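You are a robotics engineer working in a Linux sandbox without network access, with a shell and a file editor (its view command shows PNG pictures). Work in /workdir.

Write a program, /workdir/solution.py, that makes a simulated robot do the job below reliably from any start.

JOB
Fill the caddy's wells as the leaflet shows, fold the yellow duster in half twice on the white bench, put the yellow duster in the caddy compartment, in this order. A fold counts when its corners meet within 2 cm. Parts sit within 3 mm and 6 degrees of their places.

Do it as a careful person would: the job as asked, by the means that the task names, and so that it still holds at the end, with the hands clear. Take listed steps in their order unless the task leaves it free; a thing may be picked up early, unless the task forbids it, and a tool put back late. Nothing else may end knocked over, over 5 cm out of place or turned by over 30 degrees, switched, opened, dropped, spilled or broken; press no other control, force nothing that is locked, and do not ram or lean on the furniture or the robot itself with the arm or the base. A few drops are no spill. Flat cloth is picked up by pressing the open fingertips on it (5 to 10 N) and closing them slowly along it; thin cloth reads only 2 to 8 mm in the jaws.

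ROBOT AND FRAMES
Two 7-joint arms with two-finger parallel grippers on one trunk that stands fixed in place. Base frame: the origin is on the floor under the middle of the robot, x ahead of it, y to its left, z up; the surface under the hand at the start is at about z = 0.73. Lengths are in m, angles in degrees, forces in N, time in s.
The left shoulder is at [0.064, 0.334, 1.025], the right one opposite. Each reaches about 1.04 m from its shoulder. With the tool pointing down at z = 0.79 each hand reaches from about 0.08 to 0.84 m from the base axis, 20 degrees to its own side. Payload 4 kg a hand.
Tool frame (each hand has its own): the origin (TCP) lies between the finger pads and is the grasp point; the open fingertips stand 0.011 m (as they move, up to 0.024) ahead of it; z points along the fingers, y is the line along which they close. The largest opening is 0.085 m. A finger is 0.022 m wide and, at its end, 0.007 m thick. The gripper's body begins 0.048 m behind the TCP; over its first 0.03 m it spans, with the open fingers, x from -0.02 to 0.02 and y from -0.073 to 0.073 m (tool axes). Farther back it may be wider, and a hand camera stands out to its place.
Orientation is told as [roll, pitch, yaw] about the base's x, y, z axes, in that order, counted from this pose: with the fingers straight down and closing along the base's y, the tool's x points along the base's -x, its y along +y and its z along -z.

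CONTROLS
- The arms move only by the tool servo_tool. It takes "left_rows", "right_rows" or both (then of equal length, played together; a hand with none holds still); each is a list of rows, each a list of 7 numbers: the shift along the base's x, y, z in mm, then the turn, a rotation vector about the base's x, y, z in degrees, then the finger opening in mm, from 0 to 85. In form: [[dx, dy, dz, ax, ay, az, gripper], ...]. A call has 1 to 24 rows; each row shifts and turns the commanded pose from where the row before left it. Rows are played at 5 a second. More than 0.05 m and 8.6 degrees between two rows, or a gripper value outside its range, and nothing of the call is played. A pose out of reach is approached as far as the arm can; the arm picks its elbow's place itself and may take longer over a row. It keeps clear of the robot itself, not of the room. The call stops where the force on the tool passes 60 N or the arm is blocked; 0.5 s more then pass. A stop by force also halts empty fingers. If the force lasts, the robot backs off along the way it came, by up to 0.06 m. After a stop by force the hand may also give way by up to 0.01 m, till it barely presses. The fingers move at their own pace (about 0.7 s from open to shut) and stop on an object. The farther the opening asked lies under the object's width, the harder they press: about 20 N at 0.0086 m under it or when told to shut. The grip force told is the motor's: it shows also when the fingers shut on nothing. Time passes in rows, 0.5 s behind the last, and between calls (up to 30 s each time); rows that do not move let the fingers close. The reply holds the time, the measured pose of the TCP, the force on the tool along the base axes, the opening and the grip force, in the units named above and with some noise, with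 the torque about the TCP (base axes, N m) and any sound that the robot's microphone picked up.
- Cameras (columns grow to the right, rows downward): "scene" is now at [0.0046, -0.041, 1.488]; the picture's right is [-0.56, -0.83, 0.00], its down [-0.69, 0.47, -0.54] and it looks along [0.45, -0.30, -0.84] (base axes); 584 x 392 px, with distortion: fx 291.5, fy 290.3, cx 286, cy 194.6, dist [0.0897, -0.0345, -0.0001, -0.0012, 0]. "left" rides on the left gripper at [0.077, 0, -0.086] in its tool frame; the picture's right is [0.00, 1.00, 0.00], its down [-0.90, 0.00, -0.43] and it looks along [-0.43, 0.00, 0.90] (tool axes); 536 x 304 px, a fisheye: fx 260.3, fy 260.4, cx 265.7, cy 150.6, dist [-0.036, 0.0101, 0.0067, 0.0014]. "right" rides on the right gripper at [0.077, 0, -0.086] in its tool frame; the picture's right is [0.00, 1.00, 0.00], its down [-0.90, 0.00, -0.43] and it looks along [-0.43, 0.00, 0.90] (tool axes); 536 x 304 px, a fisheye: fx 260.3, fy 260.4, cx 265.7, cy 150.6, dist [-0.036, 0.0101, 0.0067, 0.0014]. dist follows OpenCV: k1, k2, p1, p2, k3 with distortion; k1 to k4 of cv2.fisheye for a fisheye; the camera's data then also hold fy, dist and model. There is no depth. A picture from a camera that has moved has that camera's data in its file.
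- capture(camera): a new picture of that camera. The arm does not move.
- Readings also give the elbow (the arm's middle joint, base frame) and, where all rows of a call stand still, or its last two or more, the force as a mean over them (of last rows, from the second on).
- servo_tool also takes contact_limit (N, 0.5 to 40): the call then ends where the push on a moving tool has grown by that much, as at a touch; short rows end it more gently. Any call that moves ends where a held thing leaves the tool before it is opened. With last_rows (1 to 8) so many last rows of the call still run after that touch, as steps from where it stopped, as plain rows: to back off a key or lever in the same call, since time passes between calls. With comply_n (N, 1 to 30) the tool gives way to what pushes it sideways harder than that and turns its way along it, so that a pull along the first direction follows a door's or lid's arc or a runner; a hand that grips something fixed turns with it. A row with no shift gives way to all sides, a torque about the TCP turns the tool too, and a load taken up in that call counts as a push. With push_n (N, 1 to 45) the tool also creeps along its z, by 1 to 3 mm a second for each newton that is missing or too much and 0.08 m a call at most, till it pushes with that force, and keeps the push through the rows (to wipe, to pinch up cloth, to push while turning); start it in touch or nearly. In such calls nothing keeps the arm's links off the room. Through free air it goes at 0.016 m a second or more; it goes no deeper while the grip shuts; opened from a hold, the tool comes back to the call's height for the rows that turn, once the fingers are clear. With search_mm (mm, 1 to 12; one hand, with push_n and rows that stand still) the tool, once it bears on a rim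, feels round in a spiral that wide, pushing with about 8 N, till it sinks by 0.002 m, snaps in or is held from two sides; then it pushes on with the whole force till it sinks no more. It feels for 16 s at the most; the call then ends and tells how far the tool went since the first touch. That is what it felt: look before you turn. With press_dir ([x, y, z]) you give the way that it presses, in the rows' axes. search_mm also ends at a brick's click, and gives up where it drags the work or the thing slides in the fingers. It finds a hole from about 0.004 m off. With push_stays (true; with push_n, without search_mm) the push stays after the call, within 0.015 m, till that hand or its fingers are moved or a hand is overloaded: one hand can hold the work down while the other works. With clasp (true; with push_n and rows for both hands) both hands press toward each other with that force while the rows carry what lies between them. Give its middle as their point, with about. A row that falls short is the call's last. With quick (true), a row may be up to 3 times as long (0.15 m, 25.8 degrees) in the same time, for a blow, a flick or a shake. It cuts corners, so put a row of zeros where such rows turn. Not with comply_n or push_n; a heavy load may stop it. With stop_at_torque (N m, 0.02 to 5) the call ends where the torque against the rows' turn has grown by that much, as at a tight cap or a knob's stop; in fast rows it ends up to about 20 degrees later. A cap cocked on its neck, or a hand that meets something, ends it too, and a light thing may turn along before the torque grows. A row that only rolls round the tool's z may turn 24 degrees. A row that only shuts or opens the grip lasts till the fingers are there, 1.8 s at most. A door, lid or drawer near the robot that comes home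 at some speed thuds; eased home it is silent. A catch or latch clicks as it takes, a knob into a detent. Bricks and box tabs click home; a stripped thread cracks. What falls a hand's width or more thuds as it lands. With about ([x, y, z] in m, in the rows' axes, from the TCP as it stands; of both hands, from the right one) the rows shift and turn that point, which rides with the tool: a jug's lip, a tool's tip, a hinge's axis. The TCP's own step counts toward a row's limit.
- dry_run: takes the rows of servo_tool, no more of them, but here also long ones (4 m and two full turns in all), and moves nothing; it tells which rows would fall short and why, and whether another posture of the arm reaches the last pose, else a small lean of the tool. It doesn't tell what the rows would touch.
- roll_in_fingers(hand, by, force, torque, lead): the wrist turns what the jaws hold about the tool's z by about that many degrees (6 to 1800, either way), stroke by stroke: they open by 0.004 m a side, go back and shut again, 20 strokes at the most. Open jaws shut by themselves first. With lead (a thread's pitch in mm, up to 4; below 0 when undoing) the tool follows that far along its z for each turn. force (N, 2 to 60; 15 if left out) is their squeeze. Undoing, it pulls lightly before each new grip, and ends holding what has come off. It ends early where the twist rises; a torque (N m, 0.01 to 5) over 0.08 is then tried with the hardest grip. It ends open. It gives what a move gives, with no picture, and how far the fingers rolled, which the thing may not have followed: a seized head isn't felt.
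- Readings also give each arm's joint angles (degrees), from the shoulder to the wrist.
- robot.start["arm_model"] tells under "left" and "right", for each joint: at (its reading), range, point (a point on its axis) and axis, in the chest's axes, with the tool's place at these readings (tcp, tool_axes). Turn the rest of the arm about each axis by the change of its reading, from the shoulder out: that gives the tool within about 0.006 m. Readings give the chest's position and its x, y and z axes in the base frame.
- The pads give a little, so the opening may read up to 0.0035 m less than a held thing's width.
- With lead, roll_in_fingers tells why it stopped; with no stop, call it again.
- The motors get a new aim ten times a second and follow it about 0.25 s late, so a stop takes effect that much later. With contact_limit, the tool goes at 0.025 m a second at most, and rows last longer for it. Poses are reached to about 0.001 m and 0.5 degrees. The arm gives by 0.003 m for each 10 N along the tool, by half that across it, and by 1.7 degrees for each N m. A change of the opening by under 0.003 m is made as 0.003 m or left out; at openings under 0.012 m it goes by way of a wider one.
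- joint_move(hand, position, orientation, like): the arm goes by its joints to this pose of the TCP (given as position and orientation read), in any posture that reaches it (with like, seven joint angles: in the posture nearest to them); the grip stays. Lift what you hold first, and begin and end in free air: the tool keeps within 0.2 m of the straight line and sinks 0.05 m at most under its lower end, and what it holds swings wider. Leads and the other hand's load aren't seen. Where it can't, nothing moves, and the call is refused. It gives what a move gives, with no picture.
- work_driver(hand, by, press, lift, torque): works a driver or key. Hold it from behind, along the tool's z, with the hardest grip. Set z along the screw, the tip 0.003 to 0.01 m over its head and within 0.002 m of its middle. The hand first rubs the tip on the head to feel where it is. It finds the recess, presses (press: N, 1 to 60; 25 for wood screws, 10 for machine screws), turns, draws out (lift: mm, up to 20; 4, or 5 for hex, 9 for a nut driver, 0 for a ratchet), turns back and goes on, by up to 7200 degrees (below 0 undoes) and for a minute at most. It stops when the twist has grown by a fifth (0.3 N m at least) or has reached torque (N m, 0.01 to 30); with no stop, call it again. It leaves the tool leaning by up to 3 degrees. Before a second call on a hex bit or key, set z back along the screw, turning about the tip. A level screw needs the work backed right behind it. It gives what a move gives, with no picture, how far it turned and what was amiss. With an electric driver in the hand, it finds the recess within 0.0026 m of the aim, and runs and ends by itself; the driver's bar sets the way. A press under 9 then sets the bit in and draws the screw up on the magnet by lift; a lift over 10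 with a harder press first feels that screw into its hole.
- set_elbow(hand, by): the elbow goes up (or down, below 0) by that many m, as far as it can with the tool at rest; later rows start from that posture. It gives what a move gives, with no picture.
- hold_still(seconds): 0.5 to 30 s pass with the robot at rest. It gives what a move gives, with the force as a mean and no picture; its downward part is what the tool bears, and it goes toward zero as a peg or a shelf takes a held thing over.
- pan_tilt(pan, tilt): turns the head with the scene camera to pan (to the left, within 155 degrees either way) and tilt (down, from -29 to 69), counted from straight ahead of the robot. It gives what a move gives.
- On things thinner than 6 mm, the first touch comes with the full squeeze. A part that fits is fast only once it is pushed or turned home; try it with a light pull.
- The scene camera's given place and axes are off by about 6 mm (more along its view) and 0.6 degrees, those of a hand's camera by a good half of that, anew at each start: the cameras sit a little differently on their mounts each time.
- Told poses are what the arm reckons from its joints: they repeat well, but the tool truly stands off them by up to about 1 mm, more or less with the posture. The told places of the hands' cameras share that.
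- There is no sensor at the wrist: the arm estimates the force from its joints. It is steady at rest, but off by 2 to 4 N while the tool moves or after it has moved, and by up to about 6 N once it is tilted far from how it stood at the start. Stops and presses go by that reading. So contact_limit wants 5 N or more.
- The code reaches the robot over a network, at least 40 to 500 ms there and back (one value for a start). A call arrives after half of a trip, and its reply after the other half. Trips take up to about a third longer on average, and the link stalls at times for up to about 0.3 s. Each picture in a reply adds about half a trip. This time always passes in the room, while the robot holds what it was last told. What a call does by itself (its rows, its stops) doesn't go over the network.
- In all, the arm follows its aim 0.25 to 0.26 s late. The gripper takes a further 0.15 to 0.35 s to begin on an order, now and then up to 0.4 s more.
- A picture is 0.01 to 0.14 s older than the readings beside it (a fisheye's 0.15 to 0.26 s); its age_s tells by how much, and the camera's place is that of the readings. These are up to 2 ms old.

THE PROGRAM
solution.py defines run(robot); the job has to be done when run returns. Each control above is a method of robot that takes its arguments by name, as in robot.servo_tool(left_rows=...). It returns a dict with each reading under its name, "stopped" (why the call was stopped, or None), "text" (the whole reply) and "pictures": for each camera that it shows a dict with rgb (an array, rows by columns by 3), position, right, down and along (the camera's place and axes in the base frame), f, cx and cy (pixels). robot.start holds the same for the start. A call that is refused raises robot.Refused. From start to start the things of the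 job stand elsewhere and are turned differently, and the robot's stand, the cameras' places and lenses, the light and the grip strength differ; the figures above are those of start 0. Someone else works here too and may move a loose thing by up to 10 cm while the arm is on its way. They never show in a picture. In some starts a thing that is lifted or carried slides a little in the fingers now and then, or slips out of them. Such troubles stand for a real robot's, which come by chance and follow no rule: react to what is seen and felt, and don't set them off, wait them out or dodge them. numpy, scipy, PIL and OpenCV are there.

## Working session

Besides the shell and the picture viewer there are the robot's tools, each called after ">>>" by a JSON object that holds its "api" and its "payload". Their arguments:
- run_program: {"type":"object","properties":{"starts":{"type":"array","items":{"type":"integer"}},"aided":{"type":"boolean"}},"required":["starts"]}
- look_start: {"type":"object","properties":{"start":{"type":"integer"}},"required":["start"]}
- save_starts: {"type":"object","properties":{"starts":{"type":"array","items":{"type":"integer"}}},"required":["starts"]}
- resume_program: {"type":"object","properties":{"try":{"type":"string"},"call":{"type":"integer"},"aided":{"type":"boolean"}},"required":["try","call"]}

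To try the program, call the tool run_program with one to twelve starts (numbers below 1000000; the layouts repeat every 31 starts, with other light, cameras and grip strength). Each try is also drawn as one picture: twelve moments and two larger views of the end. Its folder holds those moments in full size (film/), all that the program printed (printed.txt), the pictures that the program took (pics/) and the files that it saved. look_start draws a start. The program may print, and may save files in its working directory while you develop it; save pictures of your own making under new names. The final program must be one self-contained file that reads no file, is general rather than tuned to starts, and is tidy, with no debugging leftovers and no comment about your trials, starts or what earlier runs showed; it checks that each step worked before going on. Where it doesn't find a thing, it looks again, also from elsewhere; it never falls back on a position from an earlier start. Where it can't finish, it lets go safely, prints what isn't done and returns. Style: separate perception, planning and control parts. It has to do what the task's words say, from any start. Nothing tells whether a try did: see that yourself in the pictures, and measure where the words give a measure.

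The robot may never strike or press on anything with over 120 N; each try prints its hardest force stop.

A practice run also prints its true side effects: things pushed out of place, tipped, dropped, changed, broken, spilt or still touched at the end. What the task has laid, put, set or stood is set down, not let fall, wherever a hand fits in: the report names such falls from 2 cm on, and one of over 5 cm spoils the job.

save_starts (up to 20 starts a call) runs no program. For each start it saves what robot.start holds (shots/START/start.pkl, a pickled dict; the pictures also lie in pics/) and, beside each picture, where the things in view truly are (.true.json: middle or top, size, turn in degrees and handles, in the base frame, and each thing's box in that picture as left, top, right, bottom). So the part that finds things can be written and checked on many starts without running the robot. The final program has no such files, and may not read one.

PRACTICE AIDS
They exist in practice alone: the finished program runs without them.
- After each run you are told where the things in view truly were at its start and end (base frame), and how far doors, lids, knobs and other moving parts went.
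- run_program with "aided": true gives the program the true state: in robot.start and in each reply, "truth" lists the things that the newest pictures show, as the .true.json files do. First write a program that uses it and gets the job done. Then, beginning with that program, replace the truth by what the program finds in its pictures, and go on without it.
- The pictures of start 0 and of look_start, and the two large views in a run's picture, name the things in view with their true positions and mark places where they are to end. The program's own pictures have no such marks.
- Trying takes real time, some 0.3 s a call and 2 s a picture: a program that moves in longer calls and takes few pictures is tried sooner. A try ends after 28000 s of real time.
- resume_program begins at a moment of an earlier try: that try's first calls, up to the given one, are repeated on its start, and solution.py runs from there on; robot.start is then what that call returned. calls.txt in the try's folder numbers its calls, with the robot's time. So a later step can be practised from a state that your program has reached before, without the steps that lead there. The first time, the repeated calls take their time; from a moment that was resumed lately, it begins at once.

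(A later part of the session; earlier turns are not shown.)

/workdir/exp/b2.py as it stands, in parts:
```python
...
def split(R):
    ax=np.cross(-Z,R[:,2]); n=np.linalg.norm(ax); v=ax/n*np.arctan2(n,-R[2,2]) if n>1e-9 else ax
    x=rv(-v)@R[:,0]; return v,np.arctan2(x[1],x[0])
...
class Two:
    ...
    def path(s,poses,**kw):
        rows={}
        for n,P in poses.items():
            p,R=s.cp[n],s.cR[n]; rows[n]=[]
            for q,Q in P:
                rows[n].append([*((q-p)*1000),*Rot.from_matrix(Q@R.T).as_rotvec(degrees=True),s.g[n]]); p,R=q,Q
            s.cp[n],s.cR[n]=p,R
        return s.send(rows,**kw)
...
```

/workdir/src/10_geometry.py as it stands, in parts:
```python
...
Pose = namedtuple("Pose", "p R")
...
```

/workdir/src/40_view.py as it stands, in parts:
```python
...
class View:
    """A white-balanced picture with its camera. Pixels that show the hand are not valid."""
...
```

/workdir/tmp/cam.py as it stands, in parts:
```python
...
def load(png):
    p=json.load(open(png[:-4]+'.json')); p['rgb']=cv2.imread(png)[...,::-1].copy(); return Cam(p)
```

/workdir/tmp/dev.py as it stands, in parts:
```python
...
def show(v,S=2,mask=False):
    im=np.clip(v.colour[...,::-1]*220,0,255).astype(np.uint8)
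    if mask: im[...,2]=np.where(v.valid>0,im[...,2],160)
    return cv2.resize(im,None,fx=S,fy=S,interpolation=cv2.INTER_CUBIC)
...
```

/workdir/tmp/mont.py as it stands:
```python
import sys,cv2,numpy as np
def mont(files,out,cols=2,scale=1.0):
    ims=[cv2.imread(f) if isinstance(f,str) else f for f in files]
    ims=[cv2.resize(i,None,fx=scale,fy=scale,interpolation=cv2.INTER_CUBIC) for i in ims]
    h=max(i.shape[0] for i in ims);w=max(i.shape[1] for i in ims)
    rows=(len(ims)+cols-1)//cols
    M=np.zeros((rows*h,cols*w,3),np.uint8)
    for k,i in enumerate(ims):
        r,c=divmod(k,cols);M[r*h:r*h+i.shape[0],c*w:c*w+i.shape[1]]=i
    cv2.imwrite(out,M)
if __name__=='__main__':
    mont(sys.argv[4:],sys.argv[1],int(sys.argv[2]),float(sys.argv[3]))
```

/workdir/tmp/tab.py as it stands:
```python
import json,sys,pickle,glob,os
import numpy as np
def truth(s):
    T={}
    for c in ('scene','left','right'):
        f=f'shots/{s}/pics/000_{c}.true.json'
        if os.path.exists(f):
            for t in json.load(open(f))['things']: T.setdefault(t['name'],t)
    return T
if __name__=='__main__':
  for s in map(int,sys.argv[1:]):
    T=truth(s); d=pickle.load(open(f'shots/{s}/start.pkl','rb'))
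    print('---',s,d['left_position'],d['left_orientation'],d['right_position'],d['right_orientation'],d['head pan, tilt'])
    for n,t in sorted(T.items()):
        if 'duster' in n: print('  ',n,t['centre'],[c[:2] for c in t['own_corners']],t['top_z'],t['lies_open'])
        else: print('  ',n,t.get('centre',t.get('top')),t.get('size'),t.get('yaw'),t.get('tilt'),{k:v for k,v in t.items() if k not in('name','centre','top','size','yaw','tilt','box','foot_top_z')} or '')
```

>>> {"api": "run_program", "payload": {"starts": [0,1,3,5,6,9,14,16,19,20,26,27], "aided": true}}

```text
start 0: the program ran to its end; ended at 33 s after 24 calls; force stops 0; side effects: none; picture: runs/023_start0/film.png
truly, at the start (base frame, m): wooden caddy middle [0.359, -0.197, 0.752], turned -90.0 degrees; green wax pot middle [0.449, -0.031, 0.752], turned -7.0 degrees; orange polish bottle middle [0.666, -0.066, 0.768], turned 56.0 degrees; blue polish bottle middle [0.438, -0.352, 0.768], turned -85.0 degrees; white swab tube middle [0.556, -0.043, 0.764], turned -9.0 degrees; red buffing brush middle [0.605, -0.049, 0.766], turned -137.0 degrees; yellow duster middle [0.426, -0.558, 0.73], its own corners [[0.309, -0.417, 0.731], [0.285, -0.665, 0.731], [0.535, -0.692, 0.731], [0.559, -0.444, 0.731]], 100% lying open; white bench top [0.497, -0.377, 0.73], turned -90.0 degrees; caddy compartment top [0.333, -0.197, 0.745], turned -90.0 degrees; polishing project board middle [0.402, -0.197, 0.734], turned -90.0 degrees; polishing kit leaflet middle [0.686, -0.347, 0.863], turned -90.0 degrees; primer can middle [0.717, -0.677, 0.809], turned -105.0 degrees
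truly, at the end (base frame, m): wooden caddy middle [0.359, -0.197, 0.752], turned -90.0 degrees; green wax pot middle [0.449, -0.031, 0.752], turned -7.0 degrees; orange polish bottle middle [0.666, -0.066, 0.768], turned 56.0 degrees; blue polish bottle middle [0.438, -0.352, 0.768], turned -85.0 degrees; white swab tube middle [0.556, -0.043, 0.764], turned -9.0 degrees; red buffing brush middle [0.605, -0.049, 0.766], turned -137.0 degrees; yellow duster middle [0.426, -0.558, 0.73], its own corners [[0.309, -0.417, 0.731], [0.285, -0.665, 0.731], [0.535, -0.692, 0.731], [0.559, -0.444, 0.731]], 100% lying open; white bench top [0.497, -0.377, 0.73], turned -90.0 degrees; caddy compartment top [0.333, -0.197, 0.745], turned -90.0 degrees; polishing kit leaflet middle [0.686, -0.347, 0.863], turned -90.0 degrees; polishing project board middle [0.402, -0.197, 0.734], turned -90.0 degrees; primer can middle [0.717, -0.677, 0.809], turned -105.0 degrees
truly, parts that move: door lever turns from 0 (shut) to 40 (open) degrees: -0 at the start, -0 to -0 on the way, -0 at the end

start 1: the program ran to its end; ended at 46 s after 30 calls; force stops 0; side effects: none; picture: runs/023_start1/film.png
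truly, at the start (base frame, m): wooden caddy middle [0.352, -0.287, 0.752], turned 88.0 degrees; green wax pot middle [0.541, -0.376, 0.752], turned 41.0 degrees; orange polish bottle middle [0.411, -0.096, 0.777], turned -179.0 degrees; blue polish bottle middle [0.642, -0.033, 0.768], turned 83.0 degrees; white swab tube middle [0.521, -0.048, 0.764], turned -32.0 degrees; red buffing brush middle [0.354, -0.093, 0.775], turned -44.0 degrees; yellow duster middle [0.419, -0.504, 0.73], its own corners [[0.291, -0.373, 0.731], [0.286, -0.622, 0.731], [0.539, -0.629, 0.731], [0.543, -0.38, 0.73]], 100% lying open; white bench top [0.497, -0.377, 0.73], turned -90.0 degrees; caddy compartment top [0.378, -0.288, 0.745], turned 88.0 degrees; polishing project board middle [0.385, -0.198, 0.734], turned -88.0 degrees; light switch rocker middle [0.784, -0.2, 1.193], turned to 7.0 degrees (shut -7.0, open 7.0); primer can middle [0.717, -0.677, 0.809], turned -105.0 degrees; polishing kit leaflet middle [0.686, -0.347, 0.863], turned -90.0 degrees; door lever middle [0.822, 0.161, 1.021], turned to -0.0 degrees (shut 0.0, open 40.0)
truly, at the end (base frame, m): wooden caddy middle [0.352, -0.287, 0.752], turned 88.0 degrees; green wax pot middle [0.541, -0.376, 0.752], turned 41.0 degrees; orange polish bottle middle [0.411, -0.096, 0.777], turned -179.0 degrees; blue polish bottle middle [0.642, -0.033, 0.768], turned 83.0 degrees; white swab tube middle [0.521, -0.048, 0.764], turned -32.0 degrees; red buffing brush middle [0.354, -0.093, 0.775], turned -44.0 degrees; yellow duster middle [0.419, -0.504, 0.73], its own corners [[0.291, -0.373, 0.731], [0.286, -0.622, 0.731], [0.539, -0.629, 0.731], [0.543, -0.38, 0.73]], 100% lying open; white bench top [0.497,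 -0.377, 0.73], turned -90.0 degrees; caddy compartment top [0.378, -0.288, 0.745], turned 88.0 degrees; polishing kit leaflet middle [0.686, -0.347, 0.863], turned -90.0 degrees; polishing project board middle [0.385, -0.198, 0.734], turned -88.0 degrees; primer can middle [0.717, -0.677, 0.809], turned -105.0 degrees; light switch rocker middle [0.784, -0.2, 1.193], turned to 7.0 degrees (shut -7.0, open 7.0)
truly, parts that move: light switch rocker turns from -7 (shut) to 7 (open) degrees: 7 at the start, 7 to 7 on the way, 7 at the end; door lever turns from 0 (shut) to 40 (open) degrees: -0 at the start, -0 to -0 on the way, -0 at the end

start 3: the program ran to its end; ended at 48 s after 31 calls; force stops 0; side effects: none; picture: runs/023_start3/film.png
truly, at the start (base frame, m): wooden caddy middle [0.499, 0.15, 0.752], turned -45.0 degrees; green wax pot middle [0.642, 0.446, 0.752], turned -157.0 degrees; orange polish bottle middle [0.726, 0.141, 0.768], turned 148.0 degrees; blue polish bottle middle [0.539, 0.412, 0.768], turned 24.0 degrees; white swab tube middle [0.697, 0.222, 0.773], turned -72.0 degrees; red buffing brush middle [0.6, 0.298, 0.775], turned -128.0 degrees; yellow duster middle [0.758, -0.025, 0.73], its own corners [[0.575, -0.023, 0.731], [0.749, -0.202, 0.731], [0.932, -0.029, 0.731], [0.758, 0.151, 0.731]], 100% lying open; white bench top [0.724, 0.12, 0.73], turned -45.0 degrees; caddy compartment top [0.481, 0.132, 0.745], turned -45.0 degrees; polishing project board middle [0.53, 0.18, 0.734], turned -45.0 degrees; light switch rocker middle [0.802, 0.448, 1.193], turned to 7.0 degrees (shut -7.0, open 7.0); polishing kit leaflet middle [0.836, 0.275, 0.863], turned -45.0 degrees; door lever middle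 [0.573, 0.731, 1.021], turned to -0.0 degrees (shut 0.0, open 40.0)
truly, at the end (base frame, m): wooden caddy middle [0.499, 0.15, 0.752], turned -45.0 degrees; green wax pot middle [0.642, 0.446, 0.752], turned -157.0 degrees; orange polish bottle middle [0.726, 0.141, 0.768], turned 148.0 degrees; blue polish bottle middle [0.539, 0.412, 0.768], turned 24.0 degrees; white swab tube middle [0.697, 0.222, 0.773], turned -72.0 degrees; red buffing brush middle [0.6, 0.298, 0.775], turned -128.0 degrees; yellow duster middle [0.758, -0.025, 0.73], its own corners [[0.575, -0.023, 0.731], [0.749, -0.202, 0.731], [0.932, -0.029, 0.731], [0.758, 0.151, 0.731]], 100% lying open; white bench top [0.724, 0.12, 0.73], turned -45.0 degrees; caddy compartment top [0.481, 0.132, 0.745], turned -45.0 degrees; polishing kit leaflet middle [0.836, 0.275, 0.863], turned -45.0 degrees; polishing project board middle [0.53, 0.18, 0.734], turned -45.0 degrees; primer can middle [1.092, 0.064, 0.809], turned -60.0 degrees; light switch rocker middle [0.802, 0.448, 1.193], turned to 7.0 degrees (shut -7.0, open 7.0)
truly, parts that move: light switch rocker turns from -7 (shut) to 7 (open) degrees: 7 at the start, 7 to 7 on the way, 7 at the end; door lever turns from 0 (shut) to 40 (open) degrees: -0 at the start, -0 to -0 on the way, -0 at the end

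start 5: the program ran to its end; ended at 49 s after 31 calls; force stops 0; side effects: none; picture: runs/023_start5/film.png
truly, at the start (base frame, m): wooden caddy middle [0.524, -0.027, 0.752], turned 52.0 degrees; green wax pot middle [0.4, 0.176, 0.761], turned -137.0 degrees; orange polish bottle middle [0.674, 0.102, 0.777], turned -123.0 degrees; blue polish bottle middle [0.454, 0.232, 0.777], turned -1.0 degrees; white swab tube middle [0.554, 0.341, 0.764], turned 157.0 degrees; red buffing brush middle [0.437, 0.125, 0.775], turned -113.0 degrees; yellow duster middle [0.723, -0.131, 0.73], its own corners [[0.54, -0.129, 0.731], [0.713, -0.308, 0.731], [0.897, -0.135, 0.731], [0.723, 0.045, 0.731]], 100% lying open; white bench top [0.689, 0.014, 0.73], turned -45.0 degrees; caddy compartment top [0.545, -0.043, 0.745], turned 52.0 degrees; light switch rocker middle [0.766, 0.342, 1.193], turned to 7.0 degrees (shut -7.0, open 7.0); polishing project board middle [0.479, 0.078, 0.734], turned -46.0 degrees; polishing kit leaflet middle [0.801, 0.169, 0.863], turned -45.0 degrees; door lever middle [0.538, 0.625, 1.021], turned to -0.0 degrees (shut 0.0, open 40.0)
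truly, at the end (base frame, m): wooden caddy middle [0.524, -0.027, 0.752], turned 52.0 degrees; green wax pot middle [0.4, 0.176, 0.761], turned -137.0 degrees; orange polish bottle middle [0.674, 0.102, 0.777], turned -123.0 degrees; blue polish bottle middle [0.454, 0.232, 0.777], turned -1.0 degrees; white swab tube middle [0.554, 0.341, 0.764], turned 157.0 degrees; red buffing brush middle [0.437, 0.125, 0.775], turned -113.0 degrees; yellow duster middle [0.723, -0.131, 0.73], its own corners [[0.54, -0.129, 0.731], [0.713, -0.308, 0.731], [0.897, -0.135, 0.731], [0.723, 0.045, 0.731]], 100% lying open; white bench top [0.689, 0.014, 0.73], turned -45.0 degrees; caddy compartment top [0.545, -0.043, 0.745], turned 52.0 degrees; polishing kit leaflet middle [0.801, 0.169, 0.863], turned -45.0 degrees; polishing project board middle [0.479, 0.078, 0.734], turned -46.0 degrees; primer can middle [1.056, -0.042, 0.809], turned -60.0 degrees; light switch rocker middle [0.766, 0.342, 1.193], turned to 7.0 degrees (shut -7.0, open 7.0)
truly, parts that move: light switch rocker turns from -7 (shut) to 7 (open) degrees: 7 at the start, 7 to 7 on the way, 7 at the end; door lever turns from 0 (shut) to 40 (open) degrees: -0 at the start, -0 to -0 on the way, -0 at the end

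start 6: the program ran to its end; ended at 31 s after 24 calls; force stops 0; side effects: none; picture: runs/023_start6/film.png
truly, at the start (base frame, m): wooden caddy middle [0.395, 0.069, 0.752], turned -139.0 degrees; green wax pot middle [0.518, 0.237, 0.761], turned -45.0 degrees; orange polish bottle middle [0.68, 0.077, 0.744], turned 38.0 degrees; blue polish bottle middle [0.637, 0.041, 0.768], turned -30.0 degrees; white swab tube middle [0.513, 0.354, 0.764], turned 151.0 degrees; red buffing brush middle [0.574, 0.421, 0.766], turned 15.0 degrees; yellow duster middle [0.696, -0.146, 0.73], its own corners [[0.514, -0.165, 0.731], [0.707, -0.323, 0.731], [0.869, -0.13, 0.731], [0.676, 0.027, 0.731]], 100% lying open; white bench top [0.653, 0.049, 0.73], turned -45.0 degrees; caddy compartment top [0.378, 0.089, 0.745], turned -139.0 degrees; polishing project board middle [0.459, 0.11, 0.734], turned -45.0 degrees; polishing kit leaflet middle [0.766, 0.204, 0.863], turned -45.0 degrees; door lever middle [0.503, 0.66, 1.021], turned to -0.0 degrees (shut 0.0, open 40.0)
truly, at the end (base frame, m): wooden caddy middle [0.395, 0.069, 0.752], turned -139.0 degrees; green wax pot middle [0.518, 0.237, 0.761], turned -45.0 degrees; orange polish bottle middle [0.68, 0.077, 0.744], turned 38.0 degrees; blue polish bottle middle [0.637, 0.041, 0.768], turned -30.0 degrees; white swab tube middle [0.513, 0.354, 0.764], turned 151.0 degrees; red buffing brush middle [0.574, 0.421, 0.766], turned 15.0 degrees; yellow duster middle [0.696, -0.146, 0.73], its own corners [[0.514, -0.165, 0.731], [0.707, -0.323, 0.731], [0.869, -0.13, 0.731], [0.676, 0.027, 0.731]], 100% lying open; white bench top [0.653, 0.049, 0.73], turned -45.0 degrees; caddy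 compartment top [0.378, 0.089, 0.745], turned -139.0 degrees; polishing kit leaflet middle [0.766, 0.204, 0.863], turned -45.0 degrees; polishing project board middle [0.459, 0.11, 0.734], turned -45.0 degrees; primer can middle [1.021, -0.007, 0.809], turned -60.0 degrees; light switch rocker middle [0.731, 0.377, 1.193], turned to 7.0 degrees (shut -7.0, open 7.0)
truly, parts that move: door lever turns from 0 (shut) to 40 (open) degrees: -0 at the start, -0 to -0 on the way, -0 at the end; light switch rocker turns from -7 (shut) to 7 (open) degrees: 7 at the start, 7 to 7 on the way, 7 at the end

start 9: the program ran to its end; ended at 44 s after 30 calls; force stops 0; side effects: none; picture: runs/023_start9/film.png
truly, at the start (base frame, m): wooden caddy middle [0.359, -0.147, 0.752], turned -90.0 degrees; green wax pot middle [0.631, -0.03, 0.752], turned 121.0 degrees; orange polish bottle middle [0.544, -0.193, 0.777], turned -107.0 degrees; blue polish bottle middle [0.548, -0.304, 0.768], turned 176.0 degrees; white swab tube middle [0.49, -0.303, 0.764], turned 134.0 degrees; red buffing brush middle [0.547, 0.034, 0.766], turned 18.0 degrees; yellow duster middle [0.434, -0.493, 0.73], its own corners [[0.301, -0.368, 0.731], [0.306, -0.617, 0.731], [0.558, -0.614, 0.731], [0.553, -0.365, 0.731]], 100% lying open; white bench top [0.497, -0.327, 0.73], turned -90.0 degrees; caddy compartment top [0.333, -0.147, 0.745], turned -90.0 degrees; primer can middle [0.717, -0.627, 0.809], turned -105.0 degrees; polishing project board middle [0.402, -0.147, 0.734], turned -90.0 degrees; polishing kit leaflet middle [0.686, -0.297, 0.863], turned -90.0 degrees; silicone tub middle [0.697, -0.807, 0.78], turned -76.0 degrees
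truly, at the end (base frame, m): wooden caddy middle [0.359, -0.147, 0.752], turned -90.0 degrees; green wax pot middle [0.631, -0.03, 0.752], turned 121.0 degrees; orange polish bottle middle [0.544, -0.193, 0.777], turned -107.0 degrees; blue polish bottle middle [0.548, -0.304, 0.768], turned 176.0 degrees; white swab tube middle [0.49, -0.303, 0.764], turned 134.0 degrees; red buffing brush middle [0.547, 0.034, 0.766], turned 18.0 degrees; yellow duster middle [0.434, -0.493, 0.73], its own corners [[0.301, -0.368, 0.731], [0.306, -0.617, 0.731], [0.558, -0.614, 0.731], [0.553, -0.365, 0.731]], 100% lying open; white bench top [0.497, -0.327, 0.73], turned -90.0 degrees; caddy compartment top [0.333, -0.147, 0.745], turned -90.0 degrees; polishing kit leaflet middle [0.686, -0.297, 0.863], turned -90.0 degrees; polishing project board middle [0.402, -0.147, 0.734], turned -90.0 degrees; primer can middle [0.717, -0.627, 0.809], turned -105.0 degrees
truly, parts that move: door lever turns from 0 (shut) to 40 (open) degrees: -0 at the start, -0 to -0 on the way, -0 at the end

start 14: the program ran to its end; ended at 32 s after 24 calls; force stops 0; side effects: none; picture: runs/023_start14/film.png
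truly, at the start (base frame, m): wooden caddy middle [0.464, -0.027, 0.752], turned -45.0 degrees; green wax pot middle [0.597, 0.112, 0.761], turned -34.0 degrees; orange polish bottle middle [0.683, -0.034, 0.768], turned 83.0 degrees; blue polish bottle middle [0.527, 0.183, 0.777], turned 82.0 degrees; white swab tube middle [0.579, 0.247, 0.764], turned -76.0 degrees; red buffing brush middle [0.423, 0.187, 0.766], turned -2.0 degrees; yellow duster middle [0.735, -0.222, 0.73], its own corners [[0.552, -0.226, 0.731], [0.731, -0.399, 0.731], [0.908, -0.22, 0.731], [0.729, -0.048, 0.731]], 100% lying open; white bench top [0.689, -0.057, 0.73], turned -45.0 degrees; caddy compartment top [0.445, -0.045, 0.745], turned -45.0 degrees; polishing project board middle [0.494, 0.004, 0.734], turned -45.0 degrees; door lever middle [0.538, 0.554, 1.021], turned to -0.0 degrees (shut 0.0, open 40.0)
truly, at the end (base frame, m): wooden caddy middle [0.464, -0.027, 0.752], turned -45.0 degrees; green wax pot middle [0.597, 0.112, 0.761], turned -34.0 degrees; orange polish bottle middle [0.683, -0.034, 0.768], turned 83.0 degrees; blue polish bottle middle [0.527, 0.183, 0.777], turned 82.0 degrees; white swab tube middle [0.579, 0.247, 0.764], turned -76.0 degrees; red buffing brush middle [0.423, 0.187, 0.766], turned -2.0 degrees; yellow duster middle [0.735, -0.222, 0.73], its own corners [[0.552, -0.226, 0.731], [0.731, -0.399, 0.731], [0.908, -0.22, 0.731], [0.729, -0.048, 0.731]], 100% lying open; white bench top [0.689, -0.057, 0.73], turned -45.0 degrees; caddy compartment top [0.445, -0.045, 0.745], turned -45.0 degrees; polishing kit leaflet middle [0.801, 0.098, 0.863], turned -45.0 degrees; polishing project board middle [0.494, 0.004, 0.734], turned -45.0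 degrees; primer can middle [1.056, -0.113, 0.809], turned -60.0 degrees
truly, parts that move: door lever turns from 0 (shut) to 40 (open) degrees: -0 at the start, -0 to -0 on the way, -0 at the end

start 16: the program ran to its end; ended at 36 s after 24 calls; force stops 0; side effects: none; picture: runs/023_start16/film.png
truly, at the start (base frame, m): wooden caddy middle [0.482, 0.051, 0.752], turned -49.0 degrees; green wax pot middle [0.592, 0.264, 0.761], turned -133.0 degrees; orange polish bottle middle [0.727, 0.129, 0.777], turned 131.0 degrees; blue polish bottle middle [0.514, 0.272, 0.777], turned 147.0 degrees; white swab tube middle [0.588, 0.335, 0.743], turned -45.0 degrees; red buffing brush middle [0.613, 0.168, 0.775], turned 152.0 degrees; yellow duster middle [0.756, -0.168, 0.73], its own corners [[0.573, -0.18, 0.731], [0.76, -0.346, 0.731], [0.929, -0.159, 0.731], [0.743, 0.006, 0.731]], 100% lying open; white bench top [0.724, 0.049, 0.73], turned -45.0 degrees; caddy compartment top [0.463, 0.034, 0.745], turned -49.0 degrees; polishing project board middle [0.53, 0.11, 0.734], turned -45.0 degrees
truly, at the end (base frame, m): wooden caddy middle [0.482, 0.051, 0.752], turned -49.0 degrees; green wax pot middle [0.592, 0.264, 0.761], turned -133.0 degrees; orange polish bottle middle [0.727, 0.129, 0.777], turned 131.0 degrees; blue polish bottle middle [0.514, 0.272, 0.777], turned 147.0 degrees; white swab tube middle [0.588, 0.335, 0.743], turned -45.0 degrees; red buffing brush middle [0.613, 0.168, 0.775], turned 152.0 degrees; yellow duster middle [0.756, -0.168, 0.73], its own corners [[0.573, -0.18, 0.731], [0.76, -0.346, 0.731], [0.929, -0.159, 0.731], [0.743, 0.006, 0.731]], 100% lying open; white bench top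 [0.724, 0.049, 0.73], turned -45.0 degrees; caddy compartment top [0.463, 0.034, 0.745], turned -49.0 degrees; polishing kit leaflet middle [0.836, 0.204, 0.863], turned -45.0 degrees; polishing project board middle [0.53, 0.11, 0.734], turned -45.0 degrees; primer can middle [1.092, -0.007, 0.809], turned -60.0 degrees; light switch rocker middle [0.802, 0.377, 1.193], turned to 7.0 degrees (shut -7.0, open 7.0)
truly, parts that move: door lever turns from 0 (shut) to 40 (open) degrees: -0 at the start, -0 to -0 on the way, -0 at the end; light switch rocker turns from -7 (shut) to 7 (open) degrees: 7 at the start, 7 to 7 on the way, 7 at the end

start 19: the program ran to its end; ended at 60 s after 31 calls; force stops 0; side effects: none; picture: runs/023_start19/film.png
truly, at the start (base frame, m): wooden caddy middle [0.511, -0.021, 0.752], turned 147.0 degrees; green wax pot middle [0.523, 0.328, 0.752], turned 32.0 degrees; orange polish bottle middle [0.632, 0.134, 0.777], turned -131.0 degrees; blue polish bottle middle [0.45, 0.202, 0.777], turned 92.0 degrees; white swab tube middle [0.557, 0.286, 0.764], turned 134.0 degrees; red buffing brush middle [0.759, 0.035, 0.766], turned -139.0 degrees; yellow duster middle [0.723, -0.131, 0.73], its own corners [[0.54, -0.129, 0.731], [0.713, -0.308, 0.731], [0.897, -0.135, 0.731], [0.723, 0.045, 0.731]], 100% lying open; white bench top [0.689, 0.014, 0.73], turned -45.0 degrees; caddy compartment top [0.526, 0.001, 0.745], turned 147.0 degrees; polishing project board middle [0.494, 0.074, 0.734], turned -45.0 degrees
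truly, at the end (base frame, m): wooden caddy middle [0.511, -0.021, 0.752], turned 147.0 degrees; green wax pot middle [0.523, 0.328, 0.752], turned 32.0 degrees; orange polish bottle middle [0.632, 0.134, 0.777], turned -131.0 degrees; blue polish bottle middle [0.45, 0.202, 0.777], turned 92.0 degrees; white swab tube middle [0.557, 0.286, 0.764], turned 134.0 degrees; red buffing brush middle [0.759, 0.035, 0.766], turned -139.0 degrees; yellow duster middle [0.723, -0.131, 0.73], its own corners [[0.54, -0.129, 0.731], [0.713, -0.308, 0.731], [0.897, -0.135, 0.731], [0.723, 0.045, 0.731]], 100% lying open; white bench top [0.689, 0.014, 0.73], turned -45.0 degrees; caddy compartment top [0.526, 0.001, 0.745], turned 147.0 degrees; polishing kit leaflet middle [0.801, 0.169, 0.863], turned -45.0 degrees; polishing project board middle [0.494, 0.074, 0.734], turned -45.0 degrees; primer can middle [1.056, -0.042, 0.809], turned -60.0 degrees
truly, parts that move: door lever turns from 0 (shut) to 40 (open) degrees: -0 at the start, -0 to -0 on the way, -0 at the end

start 20: the program ran to its end; ended at 39 s after 24 calls; force stops 0; side effects: none; picture: runs/023_start20/film.png
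truly, at the start (base frame, m): wooden caddy middle [0.439, -0.015, 0.752], turned -43.0 degrees; green wax pot middle [0.544, 0.252, 0.752], turned 138.0 degrees; orange polish bottle middle [0.613, 0.067, 0.777], turned 123.0 degrees; blue polish bottle middle [0.68, -0.008, 0.744], turned 39.0 degrees; white swab tube middle [0.676, -0.042, 0.764], turned 30.0 degrees; red buffing brush middle [0.564, 0.108, 0.775], turned -43.0 degrees; yellow duster middle [0.723, -0.202, 0.73], its own corners [[0.54, -0.2, 0.731], [0.713, -0.379, 0.731], [0.897, -0.205, 0.731], [0.723, -0.026, 0.731]], 100% lying open; white bench top [0.689, -0.057, 0.73], turned -45.0 degrees; caddy compartment top [0.421, -0.034, 0.745], turned -43.0 degrees; polishing project board middle [0.468, 0.017, 0.734], turned -43.0 degrees; light switch rocker middle [0.766, 0.271, 1.193], turned to 7.0 degrees (shut -7.0, open 7.0); door lever middle [0.538, 0.554, 1.021], turned to -0.0 degrees (shut 0.0, open 40.0); polishing kit leaflet middle [0.801, 0.098, 0.863], turned -45.0 degrees
truly, at the end (base frame, m): wooden caddy middle [0.439, -0.015, 0.752], turned -43.0 degrees; green wax pot middle [0.544, 0.252, 0.752], turned 138.0 degrees; orange polish bottle middle [0.613, 0.067, 0.777], turned 123.0 degrees; blue polish bottle middle [0.68, -0.008, 0.744], turned 39.0 degrees; white swab tube middle [0.676, -0.042, 0.764], turned 30.0 degrees; red buffing brush middle [0.564, 0.108, 0.775], turned -43.0 degrees; yellow duster middle [0.723, -0.202, 0.73], its own corners [[0.54, -0.2, 0.731], [0.713, -0.379, 0.731], [0.897, -0.205, 0.731], [0.723, -0.026, 0.731]], 100% lying open; white bench top [0.689, -0.057, 0.73], turned -45.0 degrees; caddy compartment top [0.421, -0.034,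 0.745], turned -43.0 degrees; polishing kit leaflet middle [0.801, 0.098, 0.863], turned -45.0 degrees; polishing project board middle [0.468, 0.017, 0.734], turned -43.0 degrees; primer can middle [1.056, -0.113, 0.809], turned -60.0 degrees; light switch rocker middle [0.766, 0.271, 1.193], turned to 7.0 degrees (shut -7.0, open 7.0)
truly, parts that move: light switch rocker turns from -7 (shut) to 7 (open) degrees: 7 at the start, 7 to 7 on the way, 7 at the end; door lever turns from 0 (shut) to 40 (open) degrees: -0 at the start, -0 to -0 on the way, -0 at the end

start 26: the program ran to its end; ended at 32 s after 24 calls; force stops 0; side effects: none; picture: runs/023_start26/film.png
truly, at the start (base frame, m): wooden caddy middle [0.499, 0.079, 0.752], turned -45.0 degrees; green wax pot middle [0.549, 0.262, 0.761], turned -132.0 degrees; orange polish bottle middle [0.725, 0.063, 0.745], turned 37.0 degrees; blue polish bottle middle [0.369, 0.172, 0.768], turned 139.0 degrees; white swab tube middle [0.671, 0.033, 0.764], turned 155.0 degrees; red buffing brush middle [0.572, 0.351, 0.766], turned -144.0 degrees; yellow duster middle [0.767, -0.145, 0.73], its own corners [[0.584, -0.129, 0.731], [0.743, -0.321, 0.731], [0.939, -0.163, 0.731], [0.781, 0.03, 0.731]], 100% lying open; white bench top [0.724, 0.049, 0.73], turned -45.0 degrees; caddy compartment top [0.481, 0.061, 0.745], turned -45.0 degrees; polishing project board middle [0.53, 0.11, 0.734], turned -45.0 degrees; polishing kit leaflet middle [0.836, 0.204, 0.863], turned -45.0 degrees; door lever middle [0.573, 0.66, 1.021], turned to -0.0 degrees (shut 0.0, open 40.0)
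truly, at the end (base frame, m): wooden caddy middle [0.499, 0.079, 0.752], turned -45.0 degrees; green wax pot middle [0.549, 0.262, 0.761], turned -132.0 degrees; orange polish bottle middle [0.725, 0.063, 0.745], turned 37.0 degrees; blue polish bottle middle [0.369, 0.172, 0.768], turned 139.0 degrees; white swab tube middle [0.671, 0.033, 0.764], turned 155.0 degrees; red buffing brush middle [0.572, 0.351, 0.766], turned -144.0 degrees; yellow duster middle [0.767, -0.145, 0.73], its own corners [[0.584, -0.129, 0.731], [0.743, -0.321, 0.731], [0.939, -0.163, 0.731], [0.781, 0.03, 0.731]], 100% lying open; white bench top [0.724, 0.049, 0.73], turned -45.0 degrees; caddy compartment top [0.481, 0.061, 0.745], turned -45.0 degrees; polishing kit leaflet middle [0.836, 0.204, 0.863], turned -45.0 degrees; polishing project board middle [0.53, 0.11, 0.734], turned -45.0 degrees; primer can middle [1.092, -0.007, 0.809], turned -60.0 degrees; light switch rocker middle [0.802, 0.377, 1.193], turned to 7.0 degrees (shut -7.0, open 7.0)
truly, parts that move: door lever turns from 0 (shut) to 40 (open) degrees: -0 at the start, -0 to -0 on the way, -0 at the end; light switch rocker turns from -7 (shut) to 7 (open) degrees: 7 at the start, 7 to 7 on the way, 7 at the end

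start 27: the program ran to its end; ended at 45 s after 31 calls; force stops 0; side effects: none; picture: runs/023_start27/film.png
truly, at the start (base frame, m): wooden caddy middle [0.359, -0.147, 0.752], turned -90.0 degrees; green wax pot middle [0.537, 0.001, 0.756], turned 56.0 degrees; orange polish bottle middle [0.516, -0.116, 0.777], turned -138.0 degrees; blue polish bottle middle [0.641, -0.031, 0.768], turned 103.0 degrees; white swab tube middle [0.532, -0.234, 0.773], turned -52.0 degrees; red buffing brush middle [0.546, -0.335, 0.767], turned 66.0 degrees; yellow duster middle [0.419, -0.453, 0.73], its own corners [[0.291, -0.323, 0.731], [0.287, -0.572, 0.731], [0.539, -0.579, 0.731], [0.543, -0.329, 0.73]], 100% lying open; white bench top [0.497, -0.327, 0.73], turned -90.0 degrees; caddy compartment top [0.333, -0.147, 0.745], turned -90.0 degrees; light switch rocker middle [0.784, -0.15, 1.193], turned to 7.0 degrees (shut -7.0, open 7.0); polishing project board middle [0.402, -0.147, 0.734], turned -90.0 degrees; polishing kit leaflet middle [0.686, -0.297, 0.863], turned -90.0 degrees; door lever middle [0.822, 0.212, 1.021], turned to -0.0 degrees (shut 0.0, open 40.0)
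truly, at the end (base frame, m): wooden caddy middle [0.359, -0.147, 0.752], turned -90.0 degrees; green wax pot middle [0.537, 0.001, 0.756], turned 56.0 degrees; orange polish bottle middle [0.516, -0.116, 0.777], turned -138.0 degrees; blue polish bottle middle [0.641, -0.031, 0.768], turned 103.0 degrees; white swab tube middle [0.532, -0.234, 0.773], turned -52.0 degrees; red buffing brush middle [0.546, -0.335, 0.767], turned 66.0 degrees; yellow duster middle [0.419, -0.453, 0.73], its own corners [[0.291, -0.323, 0.731], [0.287, -0.572, 0.731], [0.539, -0.579, 0.731], [0.543, -0.329, 0.73]], 100% lying open; white bench top [0.497, -0.327, 0.73], turned -90.0 degrees; caddy compartment top [0.333, -0.147, 0.745], turned -90.0 degrees; polishing kit leaflet middle [0.686, -0.297, 0.863], turned -90.0 degrees; polishing project board middle [0.402, -0.147, 0.734], turned -90.0 degrees; primer can middle [0.717, -0.627, 0.809], turned -105.0 degrees; light switch rocker middle [0.784, -0.15, 1.193], turned to 7.0 degrees (shut -7.0, open 7.0)
truly, parts that move: light switch rocker turns from -7 (shut) to 7 (open) degrees: 7 at the start, 7 to 7 on the way, 7 at the end; door lever turns from 0 (shut) to 40 (open) degrees: -0 at the start, -0 to -0 on the way, -0 at the end
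```

```bash
cd /workdir
grep -hE "STOP|SHORT|EXC|DRY" runs/023*/log.txt | cut -c1-300; cat runs/023_start1/log.txt; cat >> tmp/dev.py <<'E'
def pview(f,mount=None):
    d=pickle.load(open(f,'rb')); m=mount if mount is not None else d['mount']
    v=View(d['pic']) if d['tool'] is None else View(d['pic'],Pose(*d['tool']),d['opening'],m)
    v.tag=os.path.basename(f)[2:-4]; v.truth={t['name']:t for t in d['truth'] or []}; v.by=d['by']; v.time=d['time']; return v
def run_views(d,mount=None): return [pview(f,mount) for f in sorted(glob.glob(f'/workdir/runs/{d}/v_*.pkl'))]
def starts_of(n): return sorted(int(x.split('start')[1]) for x in glob.glob(f'/workdir/runs/{n}_start*'))
E
python3 - <<'E'
import sys; sys.path.insert(0,'tmp')
from dev import *
V=run_views('023_start1')[3:-1]; W=run_views('023_start16')[3:-1]
mont([show(v,1) for v in V+W[1:]],'tmp/m.png',3,1.1)
E
```

```text
   6.2 go left 22 [0.1729 0.6401 1.    ] None [ -4.  17.  84. 110. -18.  69. 104.]
   8.9 go right 9 [ 0.3012 -0.2918  0.87  ] None [  20.    9.   12.  137.   -3.   34. -136.]
  13.9 go right 12 [ 0.3012 -0.2918  0.87  ] None [  7.  10.  -3. 136.   1.  34. -51.]
  18.9 go right 12 [ 0.3012 -0.2918  0.87  ] None [ -8.  10. -19. 136.   6.  34.  33.]
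  23.8 go right 12 [ 0.3012 -0.2918  0.87  ] None [-23.  13. -37. 136.  14.  35. 115.]
  28.8 go right 7 [ 0.5274 -0.3603  0.92  ] None [-17.  30. -20.  93.  12.  59.  83.]
  32.4 go right 5 [ 0.527  -0.2003  0.92  ] None [  2.  32. -21.  89.  13.  61.  64.]
  36.0 go right 4 [ 0.5267 -0.0603  0.92  ] None [ 19.  39. -20.  77.  14.  66.  50.]
  40.1 go right 8 [ 0.6067 -0.0701  0.9   ] None [ 11.  51. -33.  61.  26.  74. 108.]
  44.2 go right 8 [ 0.5475 -0.3802  0.9   ] None [-28.  38. -37.  90.  25.  61. 134.]
  45.4 END cpu 1
```

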